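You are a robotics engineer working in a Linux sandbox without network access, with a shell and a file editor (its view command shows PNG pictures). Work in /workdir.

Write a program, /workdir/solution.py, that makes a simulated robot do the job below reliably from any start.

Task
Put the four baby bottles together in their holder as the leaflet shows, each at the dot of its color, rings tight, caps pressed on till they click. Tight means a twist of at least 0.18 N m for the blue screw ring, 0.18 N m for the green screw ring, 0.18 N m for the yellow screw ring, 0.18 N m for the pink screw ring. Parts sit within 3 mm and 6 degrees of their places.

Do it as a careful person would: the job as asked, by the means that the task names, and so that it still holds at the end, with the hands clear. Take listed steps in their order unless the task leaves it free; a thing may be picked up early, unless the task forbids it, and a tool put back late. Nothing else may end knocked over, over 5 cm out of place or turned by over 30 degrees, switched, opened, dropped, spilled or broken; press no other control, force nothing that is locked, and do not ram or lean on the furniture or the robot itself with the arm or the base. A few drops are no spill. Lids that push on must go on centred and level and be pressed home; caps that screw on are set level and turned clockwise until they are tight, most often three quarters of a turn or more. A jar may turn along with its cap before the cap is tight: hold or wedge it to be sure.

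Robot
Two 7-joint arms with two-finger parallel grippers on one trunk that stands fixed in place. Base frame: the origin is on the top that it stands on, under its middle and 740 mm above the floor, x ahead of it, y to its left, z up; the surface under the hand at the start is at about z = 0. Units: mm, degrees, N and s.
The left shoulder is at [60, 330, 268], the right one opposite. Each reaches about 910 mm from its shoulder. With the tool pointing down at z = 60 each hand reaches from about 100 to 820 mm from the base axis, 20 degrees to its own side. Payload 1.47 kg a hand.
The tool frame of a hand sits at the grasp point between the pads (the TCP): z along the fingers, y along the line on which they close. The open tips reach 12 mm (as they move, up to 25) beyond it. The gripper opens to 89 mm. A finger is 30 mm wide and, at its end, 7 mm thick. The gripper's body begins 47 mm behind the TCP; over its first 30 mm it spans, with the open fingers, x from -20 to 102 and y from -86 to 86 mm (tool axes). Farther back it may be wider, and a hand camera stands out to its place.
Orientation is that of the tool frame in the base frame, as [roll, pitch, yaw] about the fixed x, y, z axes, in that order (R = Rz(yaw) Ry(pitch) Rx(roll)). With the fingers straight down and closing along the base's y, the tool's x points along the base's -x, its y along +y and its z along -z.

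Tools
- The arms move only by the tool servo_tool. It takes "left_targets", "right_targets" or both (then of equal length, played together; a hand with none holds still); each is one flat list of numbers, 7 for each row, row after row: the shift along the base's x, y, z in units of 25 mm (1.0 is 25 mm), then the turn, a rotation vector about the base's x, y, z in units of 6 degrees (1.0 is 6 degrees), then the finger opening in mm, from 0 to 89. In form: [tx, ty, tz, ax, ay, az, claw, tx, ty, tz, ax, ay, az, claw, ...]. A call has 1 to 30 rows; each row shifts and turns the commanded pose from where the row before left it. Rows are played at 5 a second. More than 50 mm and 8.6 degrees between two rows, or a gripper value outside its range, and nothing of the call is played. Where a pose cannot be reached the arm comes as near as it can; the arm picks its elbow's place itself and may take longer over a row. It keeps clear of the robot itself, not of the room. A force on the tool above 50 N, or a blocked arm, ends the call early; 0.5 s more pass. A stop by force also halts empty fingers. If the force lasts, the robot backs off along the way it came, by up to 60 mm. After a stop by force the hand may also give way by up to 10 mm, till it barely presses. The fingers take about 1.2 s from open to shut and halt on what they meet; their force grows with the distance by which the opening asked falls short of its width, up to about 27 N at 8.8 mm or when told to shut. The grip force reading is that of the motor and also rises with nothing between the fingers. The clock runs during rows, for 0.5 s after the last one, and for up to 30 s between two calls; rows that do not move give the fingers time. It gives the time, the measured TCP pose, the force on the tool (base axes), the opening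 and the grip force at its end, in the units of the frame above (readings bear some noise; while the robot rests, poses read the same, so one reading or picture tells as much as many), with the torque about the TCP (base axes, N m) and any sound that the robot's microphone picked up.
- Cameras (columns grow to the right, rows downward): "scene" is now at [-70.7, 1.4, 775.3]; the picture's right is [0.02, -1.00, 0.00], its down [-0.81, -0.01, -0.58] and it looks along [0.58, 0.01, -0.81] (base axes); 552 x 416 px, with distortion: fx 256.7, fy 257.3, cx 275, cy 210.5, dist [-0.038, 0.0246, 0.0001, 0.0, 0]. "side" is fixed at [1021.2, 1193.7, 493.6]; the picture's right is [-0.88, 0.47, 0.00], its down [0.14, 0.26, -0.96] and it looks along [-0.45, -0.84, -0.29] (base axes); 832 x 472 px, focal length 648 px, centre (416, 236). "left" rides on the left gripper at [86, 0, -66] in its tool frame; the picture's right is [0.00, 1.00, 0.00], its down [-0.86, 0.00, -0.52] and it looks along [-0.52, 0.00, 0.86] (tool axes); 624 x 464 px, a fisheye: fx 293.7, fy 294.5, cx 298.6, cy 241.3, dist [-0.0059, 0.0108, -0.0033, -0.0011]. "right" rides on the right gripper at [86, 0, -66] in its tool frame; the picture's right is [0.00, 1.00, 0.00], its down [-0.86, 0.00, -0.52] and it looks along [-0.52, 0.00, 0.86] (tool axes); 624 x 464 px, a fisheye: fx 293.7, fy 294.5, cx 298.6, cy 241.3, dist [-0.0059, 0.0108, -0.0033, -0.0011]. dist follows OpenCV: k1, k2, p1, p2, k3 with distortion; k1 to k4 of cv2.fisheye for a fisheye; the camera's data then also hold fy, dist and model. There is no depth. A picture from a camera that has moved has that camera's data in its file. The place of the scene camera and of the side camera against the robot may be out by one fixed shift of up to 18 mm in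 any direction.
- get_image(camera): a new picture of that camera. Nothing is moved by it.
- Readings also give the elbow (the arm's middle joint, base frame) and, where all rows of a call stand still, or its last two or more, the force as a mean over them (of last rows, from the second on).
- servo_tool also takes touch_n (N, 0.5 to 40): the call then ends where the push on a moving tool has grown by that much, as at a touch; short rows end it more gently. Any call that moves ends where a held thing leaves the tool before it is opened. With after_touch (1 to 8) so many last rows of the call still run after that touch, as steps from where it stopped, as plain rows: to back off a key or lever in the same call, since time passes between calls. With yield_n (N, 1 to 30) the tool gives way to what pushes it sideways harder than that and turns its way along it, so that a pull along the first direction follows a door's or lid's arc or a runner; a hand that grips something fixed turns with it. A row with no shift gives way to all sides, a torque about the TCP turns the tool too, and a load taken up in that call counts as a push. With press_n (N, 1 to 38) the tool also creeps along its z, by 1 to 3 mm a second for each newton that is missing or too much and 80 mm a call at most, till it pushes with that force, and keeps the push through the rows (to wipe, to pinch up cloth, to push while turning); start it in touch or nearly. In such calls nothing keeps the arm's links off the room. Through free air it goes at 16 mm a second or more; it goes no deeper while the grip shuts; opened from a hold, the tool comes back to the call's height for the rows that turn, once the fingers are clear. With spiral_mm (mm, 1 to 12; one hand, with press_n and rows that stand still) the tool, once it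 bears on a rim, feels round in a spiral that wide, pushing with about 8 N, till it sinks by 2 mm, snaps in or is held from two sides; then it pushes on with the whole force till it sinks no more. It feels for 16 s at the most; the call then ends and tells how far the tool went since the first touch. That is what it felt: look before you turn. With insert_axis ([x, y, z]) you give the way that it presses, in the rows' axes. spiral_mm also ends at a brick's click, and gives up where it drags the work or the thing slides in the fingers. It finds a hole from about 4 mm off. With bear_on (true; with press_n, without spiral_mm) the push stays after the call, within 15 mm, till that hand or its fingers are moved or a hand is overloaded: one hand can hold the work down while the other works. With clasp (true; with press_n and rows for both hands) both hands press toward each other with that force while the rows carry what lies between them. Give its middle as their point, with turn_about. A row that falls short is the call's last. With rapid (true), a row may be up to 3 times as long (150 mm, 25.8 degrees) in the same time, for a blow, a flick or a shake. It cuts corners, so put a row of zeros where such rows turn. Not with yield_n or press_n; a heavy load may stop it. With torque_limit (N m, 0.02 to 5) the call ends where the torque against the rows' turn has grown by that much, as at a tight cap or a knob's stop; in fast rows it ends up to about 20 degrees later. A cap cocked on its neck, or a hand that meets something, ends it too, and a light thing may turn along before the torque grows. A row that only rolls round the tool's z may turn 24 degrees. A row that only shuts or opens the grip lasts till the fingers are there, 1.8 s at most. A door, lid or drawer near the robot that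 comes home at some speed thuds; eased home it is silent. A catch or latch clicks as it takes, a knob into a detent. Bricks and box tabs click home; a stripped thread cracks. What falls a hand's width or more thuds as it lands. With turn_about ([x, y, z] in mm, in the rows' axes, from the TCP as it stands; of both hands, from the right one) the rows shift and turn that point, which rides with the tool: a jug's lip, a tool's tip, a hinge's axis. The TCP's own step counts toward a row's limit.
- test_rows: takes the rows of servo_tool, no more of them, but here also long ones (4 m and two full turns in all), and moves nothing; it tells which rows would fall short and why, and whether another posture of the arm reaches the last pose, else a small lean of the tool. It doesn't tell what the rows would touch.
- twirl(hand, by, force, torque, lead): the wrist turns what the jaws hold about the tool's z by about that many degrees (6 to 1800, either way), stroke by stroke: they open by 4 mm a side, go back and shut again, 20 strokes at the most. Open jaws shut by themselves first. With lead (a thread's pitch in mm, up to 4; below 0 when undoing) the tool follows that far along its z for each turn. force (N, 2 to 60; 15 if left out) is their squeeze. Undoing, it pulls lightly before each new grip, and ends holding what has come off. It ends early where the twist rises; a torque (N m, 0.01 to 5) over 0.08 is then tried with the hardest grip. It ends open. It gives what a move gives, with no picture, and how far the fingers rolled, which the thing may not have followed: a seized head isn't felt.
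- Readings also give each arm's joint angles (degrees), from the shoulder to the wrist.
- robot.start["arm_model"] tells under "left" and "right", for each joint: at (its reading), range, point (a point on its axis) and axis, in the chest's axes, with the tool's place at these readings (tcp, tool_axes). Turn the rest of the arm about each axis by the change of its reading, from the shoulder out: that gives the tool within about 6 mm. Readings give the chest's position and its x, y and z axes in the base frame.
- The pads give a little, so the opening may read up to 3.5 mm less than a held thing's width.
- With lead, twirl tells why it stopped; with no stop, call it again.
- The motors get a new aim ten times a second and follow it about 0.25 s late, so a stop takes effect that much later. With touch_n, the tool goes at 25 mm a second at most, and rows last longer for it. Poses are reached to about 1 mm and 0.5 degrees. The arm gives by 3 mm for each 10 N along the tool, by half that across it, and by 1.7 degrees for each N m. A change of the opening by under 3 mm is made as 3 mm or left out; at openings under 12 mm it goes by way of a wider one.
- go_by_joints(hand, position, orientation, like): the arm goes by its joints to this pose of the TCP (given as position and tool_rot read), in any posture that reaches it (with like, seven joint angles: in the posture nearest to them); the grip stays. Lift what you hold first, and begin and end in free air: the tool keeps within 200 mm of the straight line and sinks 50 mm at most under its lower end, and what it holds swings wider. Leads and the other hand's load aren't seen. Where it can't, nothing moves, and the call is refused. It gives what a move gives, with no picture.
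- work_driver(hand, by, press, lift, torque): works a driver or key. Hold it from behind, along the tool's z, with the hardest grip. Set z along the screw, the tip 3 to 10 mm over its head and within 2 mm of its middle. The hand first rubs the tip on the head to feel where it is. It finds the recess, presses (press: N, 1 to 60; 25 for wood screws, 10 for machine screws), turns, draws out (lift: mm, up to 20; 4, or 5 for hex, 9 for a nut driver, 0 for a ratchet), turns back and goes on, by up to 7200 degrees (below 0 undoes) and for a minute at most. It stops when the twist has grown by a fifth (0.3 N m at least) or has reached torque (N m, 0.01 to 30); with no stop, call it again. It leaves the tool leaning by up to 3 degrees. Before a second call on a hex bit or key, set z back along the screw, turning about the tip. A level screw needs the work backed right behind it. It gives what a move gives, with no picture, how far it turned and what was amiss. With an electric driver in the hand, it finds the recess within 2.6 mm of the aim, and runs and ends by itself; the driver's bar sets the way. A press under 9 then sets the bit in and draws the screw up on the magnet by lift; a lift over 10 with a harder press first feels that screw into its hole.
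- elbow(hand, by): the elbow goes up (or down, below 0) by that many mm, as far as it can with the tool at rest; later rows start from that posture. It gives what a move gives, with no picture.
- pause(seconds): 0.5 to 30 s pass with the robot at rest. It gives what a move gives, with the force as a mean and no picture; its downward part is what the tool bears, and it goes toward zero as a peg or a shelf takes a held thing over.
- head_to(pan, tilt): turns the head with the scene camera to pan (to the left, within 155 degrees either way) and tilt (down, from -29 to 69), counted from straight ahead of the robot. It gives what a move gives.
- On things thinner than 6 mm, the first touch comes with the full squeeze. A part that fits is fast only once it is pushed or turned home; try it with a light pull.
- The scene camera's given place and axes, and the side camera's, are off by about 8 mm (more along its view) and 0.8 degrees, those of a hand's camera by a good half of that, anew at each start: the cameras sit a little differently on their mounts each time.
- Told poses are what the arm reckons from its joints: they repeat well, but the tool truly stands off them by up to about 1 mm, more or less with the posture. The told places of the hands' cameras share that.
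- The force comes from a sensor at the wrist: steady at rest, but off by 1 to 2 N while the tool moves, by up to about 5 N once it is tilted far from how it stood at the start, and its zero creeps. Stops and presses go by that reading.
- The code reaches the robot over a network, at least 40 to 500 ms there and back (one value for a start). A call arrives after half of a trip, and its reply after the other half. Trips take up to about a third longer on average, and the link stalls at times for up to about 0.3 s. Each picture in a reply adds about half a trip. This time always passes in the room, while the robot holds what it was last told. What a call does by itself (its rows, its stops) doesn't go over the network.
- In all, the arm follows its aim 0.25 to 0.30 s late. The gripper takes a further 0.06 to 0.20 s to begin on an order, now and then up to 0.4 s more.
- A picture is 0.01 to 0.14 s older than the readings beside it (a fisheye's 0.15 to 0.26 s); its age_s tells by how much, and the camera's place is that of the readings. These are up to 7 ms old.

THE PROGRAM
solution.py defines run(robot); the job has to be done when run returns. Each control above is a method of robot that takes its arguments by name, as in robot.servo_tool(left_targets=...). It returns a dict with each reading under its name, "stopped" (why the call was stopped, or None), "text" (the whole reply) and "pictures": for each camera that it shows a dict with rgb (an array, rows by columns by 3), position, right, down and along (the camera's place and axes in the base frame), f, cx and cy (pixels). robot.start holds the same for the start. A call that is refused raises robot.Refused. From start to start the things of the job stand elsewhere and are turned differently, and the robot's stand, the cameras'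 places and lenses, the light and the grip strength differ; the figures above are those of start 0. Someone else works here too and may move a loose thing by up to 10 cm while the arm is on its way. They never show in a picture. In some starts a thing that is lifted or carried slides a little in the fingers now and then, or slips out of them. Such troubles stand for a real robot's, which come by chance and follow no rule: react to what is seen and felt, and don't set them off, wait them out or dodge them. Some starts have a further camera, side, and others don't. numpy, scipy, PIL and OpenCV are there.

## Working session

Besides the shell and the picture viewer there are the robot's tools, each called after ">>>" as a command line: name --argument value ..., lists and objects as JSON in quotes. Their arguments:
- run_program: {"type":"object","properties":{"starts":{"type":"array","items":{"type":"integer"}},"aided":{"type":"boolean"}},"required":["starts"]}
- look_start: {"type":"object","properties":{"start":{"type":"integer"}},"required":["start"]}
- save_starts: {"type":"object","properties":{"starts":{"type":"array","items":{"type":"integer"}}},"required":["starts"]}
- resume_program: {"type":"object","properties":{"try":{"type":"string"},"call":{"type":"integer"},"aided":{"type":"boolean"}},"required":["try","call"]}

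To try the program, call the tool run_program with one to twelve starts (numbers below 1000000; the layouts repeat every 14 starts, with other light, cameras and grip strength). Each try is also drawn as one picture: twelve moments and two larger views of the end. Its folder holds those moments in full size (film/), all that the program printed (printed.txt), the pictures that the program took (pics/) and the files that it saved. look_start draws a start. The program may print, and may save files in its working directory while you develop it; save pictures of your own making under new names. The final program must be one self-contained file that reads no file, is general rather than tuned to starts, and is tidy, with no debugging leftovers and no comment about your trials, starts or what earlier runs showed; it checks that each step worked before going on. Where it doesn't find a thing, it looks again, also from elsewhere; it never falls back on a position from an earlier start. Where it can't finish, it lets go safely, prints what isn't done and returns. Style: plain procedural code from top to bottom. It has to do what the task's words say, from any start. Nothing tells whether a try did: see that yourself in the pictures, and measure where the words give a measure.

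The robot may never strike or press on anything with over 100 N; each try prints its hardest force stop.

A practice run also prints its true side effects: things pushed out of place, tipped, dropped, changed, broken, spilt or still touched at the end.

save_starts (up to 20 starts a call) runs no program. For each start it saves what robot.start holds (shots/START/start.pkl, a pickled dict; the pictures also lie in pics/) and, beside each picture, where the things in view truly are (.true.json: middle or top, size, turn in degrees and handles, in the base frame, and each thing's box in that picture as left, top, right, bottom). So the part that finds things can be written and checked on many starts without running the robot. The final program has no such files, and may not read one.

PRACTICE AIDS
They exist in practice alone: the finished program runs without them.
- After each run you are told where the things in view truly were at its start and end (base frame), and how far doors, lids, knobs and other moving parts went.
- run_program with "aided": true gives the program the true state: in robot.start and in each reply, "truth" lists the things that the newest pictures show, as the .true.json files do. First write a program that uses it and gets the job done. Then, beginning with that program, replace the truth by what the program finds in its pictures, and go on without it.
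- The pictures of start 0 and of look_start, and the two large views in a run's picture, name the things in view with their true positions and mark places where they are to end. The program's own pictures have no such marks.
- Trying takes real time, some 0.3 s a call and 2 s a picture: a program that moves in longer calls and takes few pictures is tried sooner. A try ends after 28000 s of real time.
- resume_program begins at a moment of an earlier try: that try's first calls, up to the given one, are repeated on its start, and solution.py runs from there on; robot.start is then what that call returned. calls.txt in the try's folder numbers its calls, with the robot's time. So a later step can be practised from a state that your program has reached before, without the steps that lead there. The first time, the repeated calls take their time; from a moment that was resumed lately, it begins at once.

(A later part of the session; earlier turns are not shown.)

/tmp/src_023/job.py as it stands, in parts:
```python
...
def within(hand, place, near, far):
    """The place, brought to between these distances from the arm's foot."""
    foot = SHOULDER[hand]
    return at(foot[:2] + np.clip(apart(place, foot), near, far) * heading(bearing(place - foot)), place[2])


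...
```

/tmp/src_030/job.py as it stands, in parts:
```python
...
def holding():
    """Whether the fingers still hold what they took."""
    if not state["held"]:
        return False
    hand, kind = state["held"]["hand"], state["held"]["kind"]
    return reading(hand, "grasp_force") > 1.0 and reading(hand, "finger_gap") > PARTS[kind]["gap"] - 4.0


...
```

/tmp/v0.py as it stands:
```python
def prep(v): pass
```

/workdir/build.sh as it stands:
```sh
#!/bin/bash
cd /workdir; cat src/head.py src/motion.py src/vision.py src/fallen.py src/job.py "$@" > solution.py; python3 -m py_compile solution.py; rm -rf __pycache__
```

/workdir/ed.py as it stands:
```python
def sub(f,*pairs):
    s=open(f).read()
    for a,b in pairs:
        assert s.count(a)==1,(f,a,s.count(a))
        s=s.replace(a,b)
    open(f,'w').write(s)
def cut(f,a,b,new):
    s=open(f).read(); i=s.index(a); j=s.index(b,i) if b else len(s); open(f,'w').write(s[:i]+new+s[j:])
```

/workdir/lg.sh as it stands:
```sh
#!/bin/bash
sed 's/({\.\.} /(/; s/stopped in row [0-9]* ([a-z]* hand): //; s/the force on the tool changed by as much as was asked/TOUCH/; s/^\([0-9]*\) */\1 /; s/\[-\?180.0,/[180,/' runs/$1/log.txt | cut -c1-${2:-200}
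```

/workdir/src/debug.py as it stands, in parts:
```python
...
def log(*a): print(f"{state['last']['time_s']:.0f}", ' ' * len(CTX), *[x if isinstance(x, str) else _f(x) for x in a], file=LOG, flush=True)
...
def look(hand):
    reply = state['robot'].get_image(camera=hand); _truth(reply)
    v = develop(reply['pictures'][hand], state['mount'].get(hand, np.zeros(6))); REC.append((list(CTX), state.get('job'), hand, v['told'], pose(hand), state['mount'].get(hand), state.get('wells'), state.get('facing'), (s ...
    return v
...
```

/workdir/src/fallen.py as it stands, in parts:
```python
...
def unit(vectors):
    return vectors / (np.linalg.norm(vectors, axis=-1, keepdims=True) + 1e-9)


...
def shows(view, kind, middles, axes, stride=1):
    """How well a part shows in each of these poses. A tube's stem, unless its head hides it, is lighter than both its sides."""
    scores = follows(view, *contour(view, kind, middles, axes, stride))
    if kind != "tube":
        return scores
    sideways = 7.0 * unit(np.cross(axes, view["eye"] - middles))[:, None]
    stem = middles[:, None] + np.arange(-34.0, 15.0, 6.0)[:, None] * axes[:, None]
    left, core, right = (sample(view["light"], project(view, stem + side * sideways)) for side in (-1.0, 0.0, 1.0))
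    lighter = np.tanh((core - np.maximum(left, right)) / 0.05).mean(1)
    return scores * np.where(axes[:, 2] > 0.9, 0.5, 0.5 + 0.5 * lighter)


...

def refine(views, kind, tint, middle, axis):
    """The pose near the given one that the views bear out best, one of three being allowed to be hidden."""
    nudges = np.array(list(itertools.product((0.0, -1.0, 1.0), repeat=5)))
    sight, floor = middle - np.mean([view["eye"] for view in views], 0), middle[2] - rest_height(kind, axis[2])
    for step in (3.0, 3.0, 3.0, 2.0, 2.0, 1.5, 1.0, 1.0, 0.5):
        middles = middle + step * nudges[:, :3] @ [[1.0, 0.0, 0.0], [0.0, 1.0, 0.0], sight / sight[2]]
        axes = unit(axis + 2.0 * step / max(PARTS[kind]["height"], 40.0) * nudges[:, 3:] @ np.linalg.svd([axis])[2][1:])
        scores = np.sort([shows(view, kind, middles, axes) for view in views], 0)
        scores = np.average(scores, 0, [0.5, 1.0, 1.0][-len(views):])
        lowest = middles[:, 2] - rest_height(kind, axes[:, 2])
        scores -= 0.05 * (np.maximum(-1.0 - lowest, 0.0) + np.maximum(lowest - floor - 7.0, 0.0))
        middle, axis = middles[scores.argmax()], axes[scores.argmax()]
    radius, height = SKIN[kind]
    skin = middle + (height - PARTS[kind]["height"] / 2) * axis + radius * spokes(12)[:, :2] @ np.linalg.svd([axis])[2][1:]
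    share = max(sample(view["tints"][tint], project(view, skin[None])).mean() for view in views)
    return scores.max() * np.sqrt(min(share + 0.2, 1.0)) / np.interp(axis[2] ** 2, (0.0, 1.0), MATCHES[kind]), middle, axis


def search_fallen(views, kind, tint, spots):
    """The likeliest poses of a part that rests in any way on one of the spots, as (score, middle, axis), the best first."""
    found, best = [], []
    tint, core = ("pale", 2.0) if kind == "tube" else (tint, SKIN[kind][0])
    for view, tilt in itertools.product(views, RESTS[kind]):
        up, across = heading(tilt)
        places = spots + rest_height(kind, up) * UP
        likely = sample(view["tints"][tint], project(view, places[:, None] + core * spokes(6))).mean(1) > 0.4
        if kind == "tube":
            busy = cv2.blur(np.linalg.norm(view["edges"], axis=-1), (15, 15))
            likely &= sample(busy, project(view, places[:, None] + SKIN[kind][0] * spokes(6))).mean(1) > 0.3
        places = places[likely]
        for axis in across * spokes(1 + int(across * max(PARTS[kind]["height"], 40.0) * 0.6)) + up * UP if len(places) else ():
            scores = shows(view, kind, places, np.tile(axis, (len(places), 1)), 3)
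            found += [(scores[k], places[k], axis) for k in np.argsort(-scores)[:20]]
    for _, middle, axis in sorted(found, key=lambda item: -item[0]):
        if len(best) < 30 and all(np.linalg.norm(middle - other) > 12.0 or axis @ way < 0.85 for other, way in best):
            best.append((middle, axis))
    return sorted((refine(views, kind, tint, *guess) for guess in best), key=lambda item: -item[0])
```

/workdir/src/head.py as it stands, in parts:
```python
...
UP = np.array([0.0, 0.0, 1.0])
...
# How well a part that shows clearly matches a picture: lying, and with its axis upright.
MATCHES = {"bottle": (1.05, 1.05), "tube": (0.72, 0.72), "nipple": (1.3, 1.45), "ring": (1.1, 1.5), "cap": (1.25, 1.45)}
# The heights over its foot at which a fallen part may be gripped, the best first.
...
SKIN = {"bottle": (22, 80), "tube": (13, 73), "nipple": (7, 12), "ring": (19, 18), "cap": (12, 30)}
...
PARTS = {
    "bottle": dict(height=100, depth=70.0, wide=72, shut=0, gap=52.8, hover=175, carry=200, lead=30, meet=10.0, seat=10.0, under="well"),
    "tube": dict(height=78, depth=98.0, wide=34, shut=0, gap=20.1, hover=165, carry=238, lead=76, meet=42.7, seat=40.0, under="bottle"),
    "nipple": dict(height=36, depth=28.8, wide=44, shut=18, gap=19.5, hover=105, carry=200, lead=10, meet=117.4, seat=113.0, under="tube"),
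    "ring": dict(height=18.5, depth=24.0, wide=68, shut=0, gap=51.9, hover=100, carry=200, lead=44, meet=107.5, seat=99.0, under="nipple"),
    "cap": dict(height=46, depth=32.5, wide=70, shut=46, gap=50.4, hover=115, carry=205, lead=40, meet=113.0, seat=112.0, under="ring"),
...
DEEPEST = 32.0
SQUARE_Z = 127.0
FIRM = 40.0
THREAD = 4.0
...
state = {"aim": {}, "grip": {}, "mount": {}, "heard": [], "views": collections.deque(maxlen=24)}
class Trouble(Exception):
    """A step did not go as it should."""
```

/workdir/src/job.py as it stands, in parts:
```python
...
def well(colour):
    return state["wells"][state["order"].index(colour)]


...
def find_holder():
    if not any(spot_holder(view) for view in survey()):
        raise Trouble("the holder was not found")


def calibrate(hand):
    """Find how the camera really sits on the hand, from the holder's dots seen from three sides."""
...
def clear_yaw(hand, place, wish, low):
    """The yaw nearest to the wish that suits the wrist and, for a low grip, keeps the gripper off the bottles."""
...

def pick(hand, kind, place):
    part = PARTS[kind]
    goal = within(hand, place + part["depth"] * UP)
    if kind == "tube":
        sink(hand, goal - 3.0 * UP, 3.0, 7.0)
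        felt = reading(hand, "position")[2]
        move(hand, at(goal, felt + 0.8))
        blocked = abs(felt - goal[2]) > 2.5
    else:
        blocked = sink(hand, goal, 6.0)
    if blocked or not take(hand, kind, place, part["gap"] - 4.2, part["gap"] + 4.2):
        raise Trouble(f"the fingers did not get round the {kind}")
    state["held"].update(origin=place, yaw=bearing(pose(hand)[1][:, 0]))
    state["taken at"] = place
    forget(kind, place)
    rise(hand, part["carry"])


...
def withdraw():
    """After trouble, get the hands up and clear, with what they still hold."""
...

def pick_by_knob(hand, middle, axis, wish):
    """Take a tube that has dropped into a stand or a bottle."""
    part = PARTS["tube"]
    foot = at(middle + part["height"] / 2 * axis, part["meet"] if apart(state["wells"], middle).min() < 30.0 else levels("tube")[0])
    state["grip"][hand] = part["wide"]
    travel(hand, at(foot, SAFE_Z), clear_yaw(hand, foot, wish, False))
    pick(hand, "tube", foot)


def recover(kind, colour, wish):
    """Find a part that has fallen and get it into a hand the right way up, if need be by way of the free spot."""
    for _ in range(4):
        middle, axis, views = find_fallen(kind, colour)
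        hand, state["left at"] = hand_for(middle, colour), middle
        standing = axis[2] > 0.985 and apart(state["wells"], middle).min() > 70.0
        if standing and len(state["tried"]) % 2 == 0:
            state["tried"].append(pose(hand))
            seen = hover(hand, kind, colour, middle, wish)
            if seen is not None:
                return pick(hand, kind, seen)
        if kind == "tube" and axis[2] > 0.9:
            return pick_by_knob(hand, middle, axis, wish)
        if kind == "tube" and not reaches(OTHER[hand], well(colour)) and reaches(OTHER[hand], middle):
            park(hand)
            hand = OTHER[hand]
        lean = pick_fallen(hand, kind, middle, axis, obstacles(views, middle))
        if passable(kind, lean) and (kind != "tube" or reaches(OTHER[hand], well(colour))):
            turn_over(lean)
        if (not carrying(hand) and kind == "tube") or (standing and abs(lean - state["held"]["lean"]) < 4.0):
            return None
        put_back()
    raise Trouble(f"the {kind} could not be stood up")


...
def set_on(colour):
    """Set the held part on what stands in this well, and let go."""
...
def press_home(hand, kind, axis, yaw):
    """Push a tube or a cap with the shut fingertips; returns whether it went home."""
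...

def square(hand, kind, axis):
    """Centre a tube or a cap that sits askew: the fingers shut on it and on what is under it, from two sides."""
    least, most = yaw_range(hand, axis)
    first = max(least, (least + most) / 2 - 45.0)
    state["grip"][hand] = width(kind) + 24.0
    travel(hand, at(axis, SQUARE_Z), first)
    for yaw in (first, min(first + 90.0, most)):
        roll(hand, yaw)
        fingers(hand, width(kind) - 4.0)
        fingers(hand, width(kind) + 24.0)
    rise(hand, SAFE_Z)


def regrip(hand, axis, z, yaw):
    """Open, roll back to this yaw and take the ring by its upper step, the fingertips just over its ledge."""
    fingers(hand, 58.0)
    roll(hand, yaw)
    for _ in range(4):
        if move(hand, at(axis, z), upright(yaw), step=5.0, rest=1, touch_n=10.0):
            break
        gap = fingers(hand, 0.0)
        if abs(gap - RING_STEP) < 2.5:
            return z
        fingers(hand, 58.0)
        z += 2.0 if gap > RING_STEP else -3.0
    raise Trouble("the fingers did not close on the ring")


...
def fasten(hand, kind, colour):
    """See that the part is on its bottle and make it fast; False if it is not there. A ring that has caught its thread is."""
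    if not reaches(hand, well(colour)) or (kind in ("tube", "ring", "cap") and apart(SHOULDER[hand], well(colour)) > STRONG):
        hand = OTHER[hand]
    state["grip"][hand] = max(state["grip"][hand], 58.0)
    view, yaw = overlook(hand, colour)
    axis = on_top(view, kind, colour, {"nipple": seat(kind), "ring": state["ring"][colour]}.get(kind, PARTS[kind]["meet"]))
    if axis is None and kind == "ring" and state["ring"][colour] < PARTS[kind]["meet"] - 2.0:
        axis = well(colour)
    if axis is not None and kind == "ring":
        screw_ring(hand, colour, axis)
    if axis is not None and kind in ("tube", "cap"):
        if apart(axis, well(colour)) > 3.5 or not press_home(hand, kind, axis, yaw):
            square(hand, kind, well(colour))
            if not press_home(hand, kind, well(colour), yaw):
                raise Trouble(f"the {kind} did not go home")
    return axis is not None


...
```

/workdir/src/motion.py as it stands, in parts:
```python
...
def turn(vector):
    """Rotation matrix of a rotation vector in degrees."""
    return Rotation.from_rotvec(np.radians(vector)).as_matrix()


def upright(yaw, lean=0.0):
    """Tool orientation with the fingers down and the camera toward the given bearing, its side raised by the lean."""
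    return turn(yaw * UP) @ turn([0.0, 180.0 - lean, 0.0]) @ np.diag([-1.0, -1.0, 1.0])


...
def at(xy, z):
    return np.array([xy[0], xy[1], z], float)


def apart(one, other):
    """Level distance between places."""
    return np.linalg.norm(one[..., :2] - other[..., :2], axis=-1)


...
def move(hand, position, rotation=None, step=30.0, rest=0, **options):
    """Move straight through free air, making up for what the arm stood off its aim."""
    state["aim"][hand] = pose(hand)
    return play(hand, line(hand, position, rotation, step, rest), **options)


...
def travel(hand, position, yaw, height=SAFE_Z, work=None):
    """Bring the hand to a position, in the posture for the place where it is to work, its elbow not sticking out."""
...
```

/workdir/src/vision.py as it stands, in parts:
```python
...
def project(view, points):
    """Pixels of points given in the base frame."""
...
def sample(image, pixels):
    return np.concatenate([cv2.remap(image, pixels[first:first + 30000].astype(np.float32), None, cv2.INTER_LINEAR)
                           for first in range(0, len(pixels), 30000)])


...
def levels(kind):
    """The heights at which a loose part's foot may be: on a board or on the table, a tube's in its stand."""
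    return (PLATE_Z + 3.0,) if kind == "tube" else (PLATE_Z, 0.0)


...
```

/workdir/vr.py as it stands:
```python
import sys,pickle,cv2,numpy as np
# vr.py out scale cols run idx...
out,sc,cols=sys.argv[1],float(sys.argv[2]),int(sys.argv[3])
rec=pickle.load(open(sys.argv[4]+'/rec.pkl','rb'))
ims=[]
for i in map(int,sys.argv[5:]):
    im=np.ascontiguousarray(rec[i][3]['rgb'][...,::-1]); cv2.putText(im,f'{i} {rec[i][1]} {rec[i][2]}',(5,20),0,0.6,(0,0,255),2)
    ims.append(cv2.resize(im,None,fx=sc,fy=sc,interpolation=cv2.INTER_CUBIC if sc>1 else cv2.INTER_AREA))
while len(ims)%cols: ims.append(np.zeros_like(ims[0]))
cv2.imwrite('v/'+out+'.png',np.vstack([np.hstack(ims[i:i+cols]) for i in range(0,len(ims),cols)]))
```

```bash
cd /workdir && cat > /tmp/e4.py <<'E'
import sys; sys.path.insert(0,'/workdir')
from ed import *
sub('src/fallen.py',
('''def refine(views, kind, tint, middle, axis):''','''def shade(tint, axis_up):
    """A white part that lies on its side takes on some colour from the board under it."""
    return "pale" if tint == "white" and abs(axis_up) < 0.85 else tint


def refine(views, kind, tint, middle, axis):'''),
('''sample(view["tints"][tint], project(view, skin[None]))''','''sample(view["tints"][shade(tint, axis[2])], project(view, skin[None]))'''),
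('''    found, best = [], []
    tint, core = ("pale", 2.0) if kind == "tube" else (tint, SKIN[kind][0])
''','''    found, best, core = [], [], 2.0 if kind == "tube" else SKIN[kind][0]
'''),
('''sample(view["tints"][tint], project(view, places[:, None] + core''','''sample(view["tints"][shade(tint, up)], project(view, places[:, None] + core'''),
)
E
python3 /tmp/e4.py && ./build.sh && (./py /tmp/tubeev.py /tmp/v0.py 0 > /tmp/o0.txt & ./py /tmp/tubeev.py /tmp/v0.py 1 > /tmp/o1.txt; wait); sort -k3,3 -k1,2 /tmp/o0.txt /tmp/o1.txt | grep -E ' s |180|^307|  \|'
```

```text
180 62 i T85 1.15 d0 a-1 | F 0.51 [ 434. -127.   26.] t102 cpu12
180 65 i  | F 0.50 [ 498. -239.   19.] t89 cpu12
181 88 i  | F 0.47 [403. -87.  28.] t101 cpu13
183 61 i  | F 0.54 [432. -88.  28.] t98 cpu11
184 70 i  | F 0.50 [415. -32.  27.] t96 cpu10
187 65 i T180 1.43 d3 a-1 | F 0.57 [ 174. -193.   24.] t80 cpu11
187 69 i  | F 0.56 [350. 433.  19.] t89 cpu13
307 122 i T180 0.78 d4 a-2 | F 0.38 [ 443. -260.   23.] t94 cpu11
307 60 i T180 0.84 d2 a-2 | F 0.45 [ 412. -183.   20.] t67 cpu10
307 64 i  | F 0.59 [417. 484.  14.] t76 cpu12
165 105 s T77 0.00 d0 a0 T85 1.66 d2 a1 T77 1.24 d3 a-3 | F 1.04 [ 470. -142.   34.] t117 cpu8
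165 127 s T85 1.13 d4 a-9 T77 1.26 d10 a-13 | F 1.13 [ 513. -288.   33.] t118 cpu6
165 86 s T85 1.43 d10 a12 T77 1.00 d2 a-4 | F 1.42 [ 506. -290.   36.] t98 cpu8
165 98 s T77 1.14 d7 a-6 T85 1.46 d11 a12 T77 0.83 d9 a6 | F 0.96 [ 462. -488.   16.] t72 cpu7
166 201 s T68 1.49 d2 a-0 | F 1.06 [ 498. -213.   38.] t170 cpu6
180 68 s  | F 0.95 [512. 228.  13.] t78 cpu7
181 87 s  | F 1.02 [413. 228.  19.] t78 cpu7
181 97 s T74 1.80 d5 a-2 | F 0.96 [ 547. -343.   38.] t171 cpu6
182 68 s T77 1.15 d8 a1 | F 1.17 [537.  32.  27.] t103 cpu7
184 101 s T77 1.04 d2 a-1 | F 1.03 [ 554. -412.   38.] t177 cpu6
184 73 s  | F 1.00 [547. 416.  20.] t63 cpu7
184 80 s T77 1.25 d3 a-0 | F 0.99 [ 553. -411.   38.] t174 cpu6
187 68 s  | F 1.04 [364. 426.  40.] t104 cpu9
187 99 s T180 0.00 d0 a0 | F 1.10 [ 186. -211.   38.] t179 cpu6
307 63 s  | F 1.01 [512. 229.  15.] t79 cpu6
307 80 s T180 0.86 d7 a-4 | F 0.68 [ 683. -269.   24.] t98 cpu7
307 87 s T180 0.00 d0 a0 | F 1.16 [546. 328.  19.] t64 cpu6
```

```bash
cd /workdir && python3 - <<'E'
import sys; sys.path.insert(0,'/workdir')
from ed import *
sub('src/head.py',('"tube": (0.72, 0.72)','"tube": (0.66, 0.66)'))
sub('src/fallen.py',('np.where(axes[:, 2] > 0.9, 0.5, 0.5','np.where(axes[:, 2] > 0.9, 0.45, 0.5'))
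E
cat > /tmp/sq.py <<'E'

def assemble():
    find_holder(); calibrate('right'); state['job']='tube','green'; state['ring']['green']=107.5
    log('RESULT', str(fasten('right','tube','green')))
    look('right')
E
./build.sh src/debug.py /tmp/sq.py; grep -n "" runs/042_start303/calls.txt | awk '{print}' | grep -E " 30[3-6]\.[0-9]" | head
```

```text
198:198 303.8 s servo_tool
199:199 305.0 s servo_tool
200:200 306.3 s servo_tool
```

>>> resume_program --try "042_start303" --call 199 --aided true

```text
start 303: the program ran to its end; ended at 380 s after 48 calls; force stops 0; side effects: none; picture: runs/043_start303/film.png
truly, at the start (base frame, mm): bottle holder middle [384.0, -108.0, 16.0], turned 91.0 degrees; blue baby bottle middle [473.0, -388.0, 60.0], turned 89.0 degrees; vent tube middle [563.0, -497.0, 52.0], turned 89.0 degrees; rubber nipple middle [546.0, 126.0, 28.0], turned 90.0 degrees; green baby bottle middle [388.0, -434.0, 60.0], turned 89.0 degrees; vent tube middle [564.0, -441.0, 52.0], turned 89.0 degrees; rubber nipple middle [546.0, 210.0, 28.0], turned 90.0 degrees; yellow baby bottle middle [390.0, -342.0, 60.0], turned 89.0 degrees; vent tube middle [565.0, -385.0, 52.0], turned 89.0 degrees; rubber nipple middle [546.0, 294.0, 28.0], turned 90.0 degrees; pink baby bottle middle [472.0, -480.0, 60.0], turned 89.0 degrees; vent tube middle [566.0, -329.0, 52.0], turned 89.0 degrees; rubber nipple middle [546.0, 378.0, 28.0], turned 90.0 degrees; blue screw ring middle [462.0, 294.0, 19.0], turned 90.0 degrees; blue bottle cap middle [376.0, 210.0, 33.0], turned 90.0 degrees; green screw ring middle [462.0, 126.0, 19.0], turned 90.0 degrees
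truly, at the end (base frame, mm): bottle holder middle [384.0, -108.0, 16.0], turned 90.0 degrees; blue baby bottle middle [377.0, -235.0, 60.0], turned 90.0 degrees; vent tube middle [563.0, -497.0, 52.0], turned 89.0 degrees; rubber nipple middle [546.0, 126.0, 28.0], turned 90.0 degrees; green baby bottle middle [377.0, -150.0, 60.0], turned 90.0 degrees; vent tube middle [385.0, -146.0, 82.0], turned 91.0 degrees; rubber nipple middle [546.0, 210.0, 28.0], turned 90.0 degrees; yellow baby bottle middle [377.0, -64.0, 60.0], turned 90.0 degrees; vent tube middle [377.0, -235.0, 79.0], turned 89.0 degrees; rubber nipple middle [546.0, 294.0, 28.0], turned 90.0 degrees; pink baby bottle middle [377.0, 19.0, 60.0], turned 90.0 degrees; vent tube middle [377.0, 19.0, 79.0], turned 90.0 degrees; rubber nipple middle [546.0, 378.0, 28.0], turned 90.0 degrees; blue screw ring middle [462.0, 294.0, 19.0], turned 90.0 degrees; blue bottle cap middle [376.0, 210.0, 33.0], turned 90.0 degrees; green screw ring middle [462.0, 126.0, 19.0], turned 90.0 degrees
stopped: the tube did not go home
not done: the pink bottle, from its bottle on
not done: the yellow bottle, from its bottle on
not done: the green bottle, from its bottle on
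not done: the blue bottle, from its bottle on
```

```bash
cd /workdir; ./lg.sh 043_start303 170 | tail -42; python3 vr.py b 1.2 2 runs/043_start303 5 6
```

```text
311 look 0 left [456.1,275.1,320.0] q [8.0,-15.0,0.0,118.0,0.0,78.0,8.0]
315 look 1 right [434.2,-395.7,320.1] q [-12.0,-20.0,2.0,121.0,0.0,78.0,-10.0]
315 >calibrate (right)
316 look 2 right [415.6,-147.5,239.9] q [26.0,-14.0,1.0,130.0,0.0,64.0,-34.0]
320 look 3 right [416.0,-147.7,239.7] q [22.0,-14.0,4.0,129.0,1.0,64.0,86.0]
322 look 4 right [415.5,-148.0,279.9] q [28.0,-15.0,-1.0,124.0,-0.0,71.0,27.0]
326 look 5 right [415.7,-148.2,151.1] q [27.0,-7.0,-0.0,139.0,-0.0,48.0,27.0]
326 >fasten (right tube green)
329 look 6 right [347.6,-149.2,200.0] q [31.0,-24.0,1.0,145.0,1.0,59.0,31.0]
329 <fit (tube [377.1,-149.8,42.7] 9.00) ([379.9,-148.8,42.7] 1.35)
329 <fit (bottle [377.1,-149.8,10.0] 3.00) ([377.3,-149.0,10.0] 0.87)
329 >press_home (right tube [379.9,-148.8,42.7] 0.53)
331 .fingers [347.5,-149.0,200.0] [-179.9,0.0,0.5] F [-0.2,0.0,-0.2] Mz 0.00 g 0.00 20.80  
334 .sink [380.0,-149.6,147.7] [-179.9,0.0,0.5] F [-0.6,-0.2,-0.4] Mz 0.00 g 0.00 21.40  
336 .sink [380.1,-148.7,146.6] [-179.9,0.0,0.5] F [-0.2,-0.4,0.0] Mz 0.01 g 0.00 20.90 TOUCH 
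338 .press [379.9,-148.2,145.7] [179.6,-0.1,0.5] F [0.8,-0.4,17.2] Mz 0.00 g 0.00 22.00  
340 .press [380.8,-148.2,145.3] [179.6,-0.3,0.6] F [-1.0,-0.2,37.6] Mz 0.00 g 0.00 22.10  
341 .press [381.7,-148.0,145.3] [179.6,-0.5,0.5] F [-2.4,-1.0,41.5] Mz 0.02 g 0.00 21.90  
343 .ease [380.1,-148.6,146.4] [179.6,0.0,0.6] F [-0.5,-0.3,0.2] Mz 0.01 g 0.00 21.10  
344 <press_home False
344 >square (right tube [377.1,-149.8,10.8])
351 .roll [377.3,-150.0,126.7] [-179.8,0.1,-15.7] F [-0.6,-0.3,-0.5] Mz 0.00 g 64.40 0.10  
353 .fingers [377.3,-150.1,126.8] [-179.8,0.1,-15.7] F [-0.4,-0.2,-0.3] Mz 0.01 g 41.70 16.50  
355 .fingers [377.3,-150.1,126.7] [-179.8,0.1,-15.7] F [-0.3,-0.1,-0.6] Mz 0.01 g 64.70 0.10  
356 .roll [377.2,-150.1,126.5] [-179.8,0.1,74.5] F [-0.2,-0.3,-0.3] Mz 0.01 g 64.70 0.00  
358 .fingers [377.1,-150.1,126.5] [-179.7,0.1,74.5] F [-0.2,-0.3,-0.2] Mz 0.01 g 42.10 15.90  
360 .fingers [377.1,-150.1,126.5] [-179.7,0.1,74.5] F [-0.5,-0.2,-0.4] Mz 0.01 g 64.70 0.00  
361 >press_home (right tube [377.1,-149.8,10.8] 0.53)
364 .fingers [377.0,-149.9,200.6] [179.9,0.0,74.5] F [-0.5,-0.3,-0.6] Mz 0.00 g 0.00 22.90  
368 .sink [377.2,-149.7,148.3] [-179.7,0.2,0.5] F [-0.2,-0.1,-0.5] Mz 0.01 g 0.00 22.70  
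369 .sink [378.0,-149.7,146.5] [-179.7,0.2,0.5] F [-0.3,-0.1,0.2] Mz 0.01 g 0.00 22.80 TOUCH 
371 .press [377.2,-150.0,145.7] [179.8,-0.4,0.4] F [1.8,0.9,16.4] Mz 0.00 g 0.00 22.30  
373 .press [378.0,-149.0,145.5] [179.9,-0.9,0.7] F [-0.4,-1.1,38.2] Mz 0.01 g 0.00 22.00  
375 .ease [376.0,-149.8,146.6] [179.8,-0.3,0.6] F [0.1,-0.1,0.1] Mz 0.01 g 0.00 22.70  
376 <press_home False
376 !trouble the tube did not go home
380 mounts [0.6,2.2,-4.5,0.4,0.2,0.2]
```

View /workdir/v/b.png

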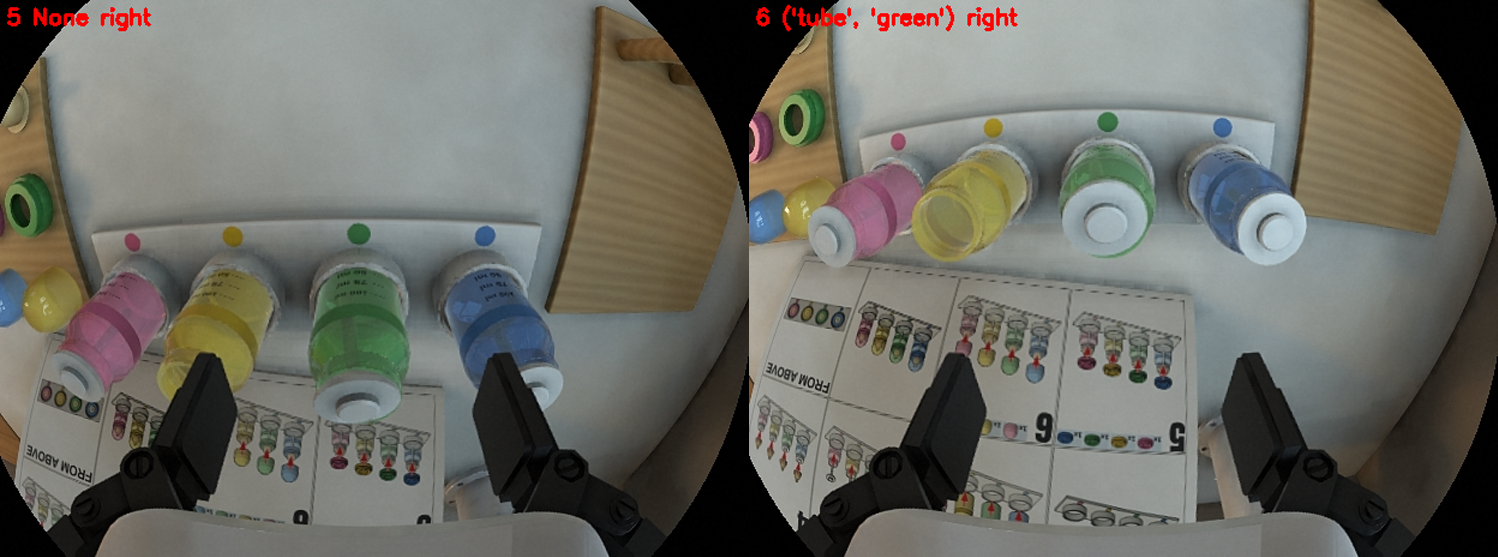

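```bash
cd /workdir && ./py -c "
import pickle
R=pickle.load(open('runs/043_start303/rec.pkl','rb')); print([t for t in R[6][9] if t['name']=='vent tube'])" && cat > /tmp/e5.py <<'E'
import sys; sys.path.insert(0,'/workdir')
from ed import *
sub('src/head.py',('SQUARE_Z = 127.0\n',''))
cut('src/job.py','def square(hand, kind, axis):','def regrip(','')
cut('src/job.py','def pick_by_knob(','def recover(','''def pick_by_knob(hand, top, axis):
    """Take a tube that hangs in a stand or in a bottle, the tool leaning as it does."""
    part, yaw = PARTS["tube"], clear_yaw(hand, top, 0.0, False)
    foot = top - part["height"] * axis
    above = at(foot + part["depth"] * axis, part["hover"])
    state["grip"][hand] = part["wide"]
    travel(hand, above, yaw)
    move(hand, above, turn(np.degrees(np.cross(UP, axis))) @ upright(yaw), rest=1)
    pick(hand, "tube", foot, axis)
    state["held"]["origin"] = at(top, foot[2])


''')
sub('src/job.py',
('''def pick(hand, kind, place):
    part = PARTS[kind]
    goal = within(hand, place + part["depth"] * UP)''','''def pick(hand, kind, place, axis=UP):
    part = PARTS[kind]
    goal = within(hand, place + part["depth"] * axis)'''),
('''            return pick_by_knob(hand, middle, axis, wish)
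''','''            level = PARTS[kind]["meet"] if apart(state["wells"], middle).min() < 30.0 else levels(kind)[0]
            return pick_by_knob(hand, at(middle + PARTS[kind]["height"] / 2 * axis, level + PARTS[kind]["height"]), axis)
'''),
('''    if axis is not None and kind in ("tube", "cap"):
        if apart(axis, well(colour)) > 3.5 or not press_home(hand, kind, axis, yaw):
            square(hand, kind, well(colour))
            if not press_home(hand, kind, well(colour), yaw):
                raise Trouble(f"the {kind} did not go home")
''','''    if axis is not None and kind in ("tube", "cap") and not press_home(hand, kind, axis, yaw):
        if kind == "tube":
            take_off(hand, colour, axis)
        raise Trouble(f"the {kind} did not go home")
'''),
('''def regrip(''','''def take_off(hand, colour, place):
    """Lift out a tube that sits askew; its top leans back toward the bottle's axis."""
    inward = at(well(colour) - place, 0.0)
    pick_by_knob(hand, place + (PARTS["tube"]["height"] - 0.5) * UP, unit(UP + inward / max(14.0, 4.5 * np.linalg.norm(inward))))


def regrip('''),
)
E
python3 /tmp/e5.py && cat > /tmp/sq.py <<'E'

def assemble():
    find_holder(); calibrate('right'); state['job']='tube','green'; state['ring']['green']=107.5
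    for _ in range(3):
        try:
            if holding(): set_on('green')
            log('RESULT', str(fasten('right','tube','green'))); break
        except Trouble: withdraw()
    look('right')
E
./build.sh src/debug.py /tmp/sq.py
```

```text
[{'name': 'vent tube', 'centre': [563.0, -497.0, 52.0], 'size': [40.0, 39.0, 78.0], 'yaw': 89.0, 'tilt': 0, 'foot_top_z': [13.0, 91.0]}, {'name': 'vent tube', 'centre': [386.0, -146.0, 82.0], 'size': [40.0, 39.0, 78.0], 'yaw': 91.0, 'tilt': 13, 'foot_top_z': [38.0, 126.0]}, {'name': 'vent tube', 'centre': [377.0, -235.0, 79.0], 'size': [40.0, 39.0, 78.0], 'yaw': 89.0, 'tilt': 0, 'foot_top_z': [40.0, 118.0]}, {'name': 'vent tube', 'centre': [377.0, 19.0, 79.0], 'size': [40.0, 39.0, 78.0], 'yaw': 90.0, 'tilt': 0, 'foot_top_z': [40.0, 118.0]}]
```

>>> resume_program --try "042_start303" --call 199 --aided true

```text
start 303: the program ran to its end; ended at 373 s after 53 calls; force stops 0; side effects: none; picture: runs/044_start303/film.png
truly, at the start (base frame, mm): bottle holder middle [384.0, -108.0, 16.0], turned 91.0 degrees; blue baby bottle middle [473.0, -388.0, 60.0], turned 89.0 degrees; vent tube middle [563.0, -497.0, 52.0], turned 89.0 degrees; rubber nipple middle [546.0, 126.0, 28.0], turned 90.0 degrees; green baby bottle middle [388.0, -434.0, 60.0], turned 89.0 degrees; vent tube middle [564.0, -441.0, 52.0], turned 89.0 degrees; rubber nipple middle [546.0, 210.0, 28.0], turned 90.0 degrees; yellow baby bottle middle [390.0, -342.0, 60.0], turned 89.0 degrees; vent tube middle [565.0, -385.0, 52.0], turned 89.0 degrees; rubber nipple middle [546.0, 294.0, 28.0], turned 90.0 degrees; pink baby bottle middle [472.0, -480.0, 60.0], turned 89.0 degrees; vent tube middle [566.0, -329.0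, 52.0], turned 89.0 degrees; rubber nipple middle [546.0, 378.0, 28.0], turned 90.0 degrees; blue screw ring middle [462.0, 294.0, 19.0], turned 90.0 degrees; blue bottle cap middle [376.0, 210.0, 33.0], turned 90.0 degrees; green screw ring middle [462.0, 126.0, 19.0], turned 90.0 degrees
truly, at the end (base frame, mm): bottle holder middle [384.0, -108.0, 16.0], turned 90.0 degrees; blue baby bottle middle [377.0, -235.0, 60.0], turned 90.0 degrees; vent tube middle [563.0, -497.0, 52.0], turned 89.0 degrees; rubber nipple middle [546.0, 126.0, 28.0], turned 90.0 degrees; green baby bottle middle [443.0, -127.0, 44.0], turned 122.0 degrees; vent tube middle [458.0, -120.0, 26.0], turned 116.0 degrees; rubber nipple middle [546.0, 210.0, 28.0], turned 90.0 degrees; yellow baby bottle middle [377.0, -64.0, 60.0], turned 90.0 degrees; vent tube middle [377.0, -235.0, 79.0], turned 89.0 degrees; rubber nipple middle [546.0, 294.0, 28.0], turned 90.0 degrees; pink baby bottle middle [377.0, 19.0, 60.0], turned 90.0 degrees; vent tube middle [377.0, 19.0, 79.0], turned 90.0 degrees; rubber nipple middle [546.0, 378.0, 28.0], turned 90.0 degrees; blue screw ring middle [462.0, 294.0, 19.0], turned 90.0 degrees; blue bottle cap middle [376.0, 210.0, 33.0], turned 90.0 degrees; green screw ring middle [462.0, 126.0, 19.0], turned 90.0 degrees
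not done: the pink bottle, from its bottle on
not done: the yellow bottle, from its bottle on
not done: the green bottle, from its bottle on
not done: the blue bottle, from its bottle on
```

```bash
cd /workdir && ./lg.sh 044_start303 170 | tail -n +8
```

```text
326 >fasten (right tube green)
329 look 6 right [347.1,-149.2,199.3] q [30.0,-24.0,3.0,145.0,1.0,59.0,30.0]
329 <fit (tube [377.4,-149.1,42.7] 9.00) ([381.0,-147.9,42.7] 1.32)
329 <fit (bottle [377.4,-149.1,10.0] 3.00) ([378.2,-148.3,10.0] 0.81)
329 >press_home (right tube [381.0,-147.9,42.7] 0.56)
331 .fingers [347.5,-149.2,199.3] [180,0.1,0.8] F [-0.3,-0.1,-0.6] Mz 0.00 g 0.00 20.90  
334 .sink [381.2,-148.7,147.3] [180,0.1,0.4] F [-0.5,-0.3,-0.4] Mz 0.01 g 0.00 21.00  
335 .sink [381.4,-147.6,146.4] [180,0.0,0.4] F [-0.3,-0.2,0.1] Mz 0.00 g 0.00 20.70 TOUCH 
337 .press [381.1,-147.9,145.9] [179.9,-0.1,0.7] F [1.0,0.8,16.7] Mz 0.00 g 0.00 21.70  
339 .press [382.1,-147.5,145.5] [179.9,-0.4,0.9] F [-1.5,0.0,38.9] Mz 0.00 g 0.00 22.10  
341 .ease [380.9,-148.3,146.3] [179.9,-0.1,0.9] F [-0.3,0.2,0.4] Mz 0.01 g 0.00 21.20  
343 <press_home False
343 >pick_by_knob (right [381.0,-147.9,120.2] [-0.2,-0.1,1.0])
348 >pick (right tube [397.1,-142.5,44.1] [-0.2,-0.1,1.0])
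350 .sink [377.5,-149.5,144.4] [-176.1,-11.9,-0.7] F [-0.4,0.1,-0.8] Mz 0.00 g 33.90 0.10  
352 .sink [377.0,-149.1,140.0] [-175.9,-11.8,-0.9] F [-0.6,-0.2,0.2] Mz 0.01 g 33.90 0.00 TOUCH 
354 .fingers [377.0,-149.0,141.2] [-175.8,-11.8,-1.0] F [0.0,0.2,-0.4] Mz 0.00 g 19.90 27.90  
356 TRUE pick vent tube [-1.5,-1.0,59.4] tilt 1 exp [-0.3,0.0,60.4]
356 !trouble the tube did not go home
357 TRUE  vent tube [-1.4,-1.2,59.8] tilt 1 exp [-0.3,0.0,60.4]
357 >set_on (green)
358 TRUE overlook vent tube [-2.1,-1.3,59.8] tilt 1 exp [-0.3,0.0,60.4]
358 look 7 right [347.1,-150.2,237.8] q [30.0,-26.0,2.0,140.0,1.0,66.0,30.0]
358 <fit (bottle [375.5,-149.5,10.0] 3.00) ([379.5,-147.5,10.0] 0.28)
358 <fit (well [375.5,-149.5,10.0] 3.00) ([375.7,-149.5,10.0] 1.79)
358 !trouble the place for the tube does not show
359 TRUE  vent tube [-1.4,-1.2,59.8] tilt 1 exp [-0.3,0.0,60.4]
359 >set_on (green)
359 TRUE overlook vent tube [-2.4,-0.6,60.0] tilt 1 exp [-0.3,0.0,60.4]
359 look 8 right [345.4,-150.5,238.0] q [30.0,-26.0,2.0,140.0,1.0,66.0,30.0]
359 <fit (bottle [376.5,-149.3,10.0] 3.00) ([380.5,-147.3,10.0] 0.28)
359 <fit (well [376.5,-149.3,10.0] 3.00) ([376.5,-149.5,10.0] 1.83)
359 !trouble the place for the tube does not show
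360 TRUE  vent tube [-2.4,-0.6,59.9] tilt 1 exp [-0.3,0.0,60.4]
360 TRUE  vent tube [-2.4,-0.6,59.9] tilt 1 exp [-0.3,0.0,60.4]
360 look 9 right [345.4,-150.5,237.9] q [30.0,-26.0,2.0,140.0,1.0,66.0,30.0]
362 TRUE  vent tube [-2.3,-0.2,59.6] tilt 1 exp [-0.3,0.0,60.4]
362 >put_back ()
364 TRUE put_back vent tube [-1.5,-0.6,59.7] tilt 1 exp [-0.3,0.0,60.4]
368 TRUE sink vent tube [-2.3,-0.3,59.3] tilt 1 exp [-0.3,0.0,60.4]
368 .sink [381.3,-147.3,161.3] [180,0.0,-1.0] F [0.4,-0.2,0.1] Mz 0.00 g 19.90 27.70 TOUCH 
369 .fingers [381.3,-147.4,161.2] [180,0.0,-1.0] F [0.0,0.0,-0.4] Mz 0.01 g 33.50 0.10  
370 look 10 right [380.9,-147.9,200.0] q [28.0,-18.0,2.0,140.0,1.0,58.0,30.0]
373 mounts [-0.9,0.0,-4.9,-0.2,0.5,-0.2]
```

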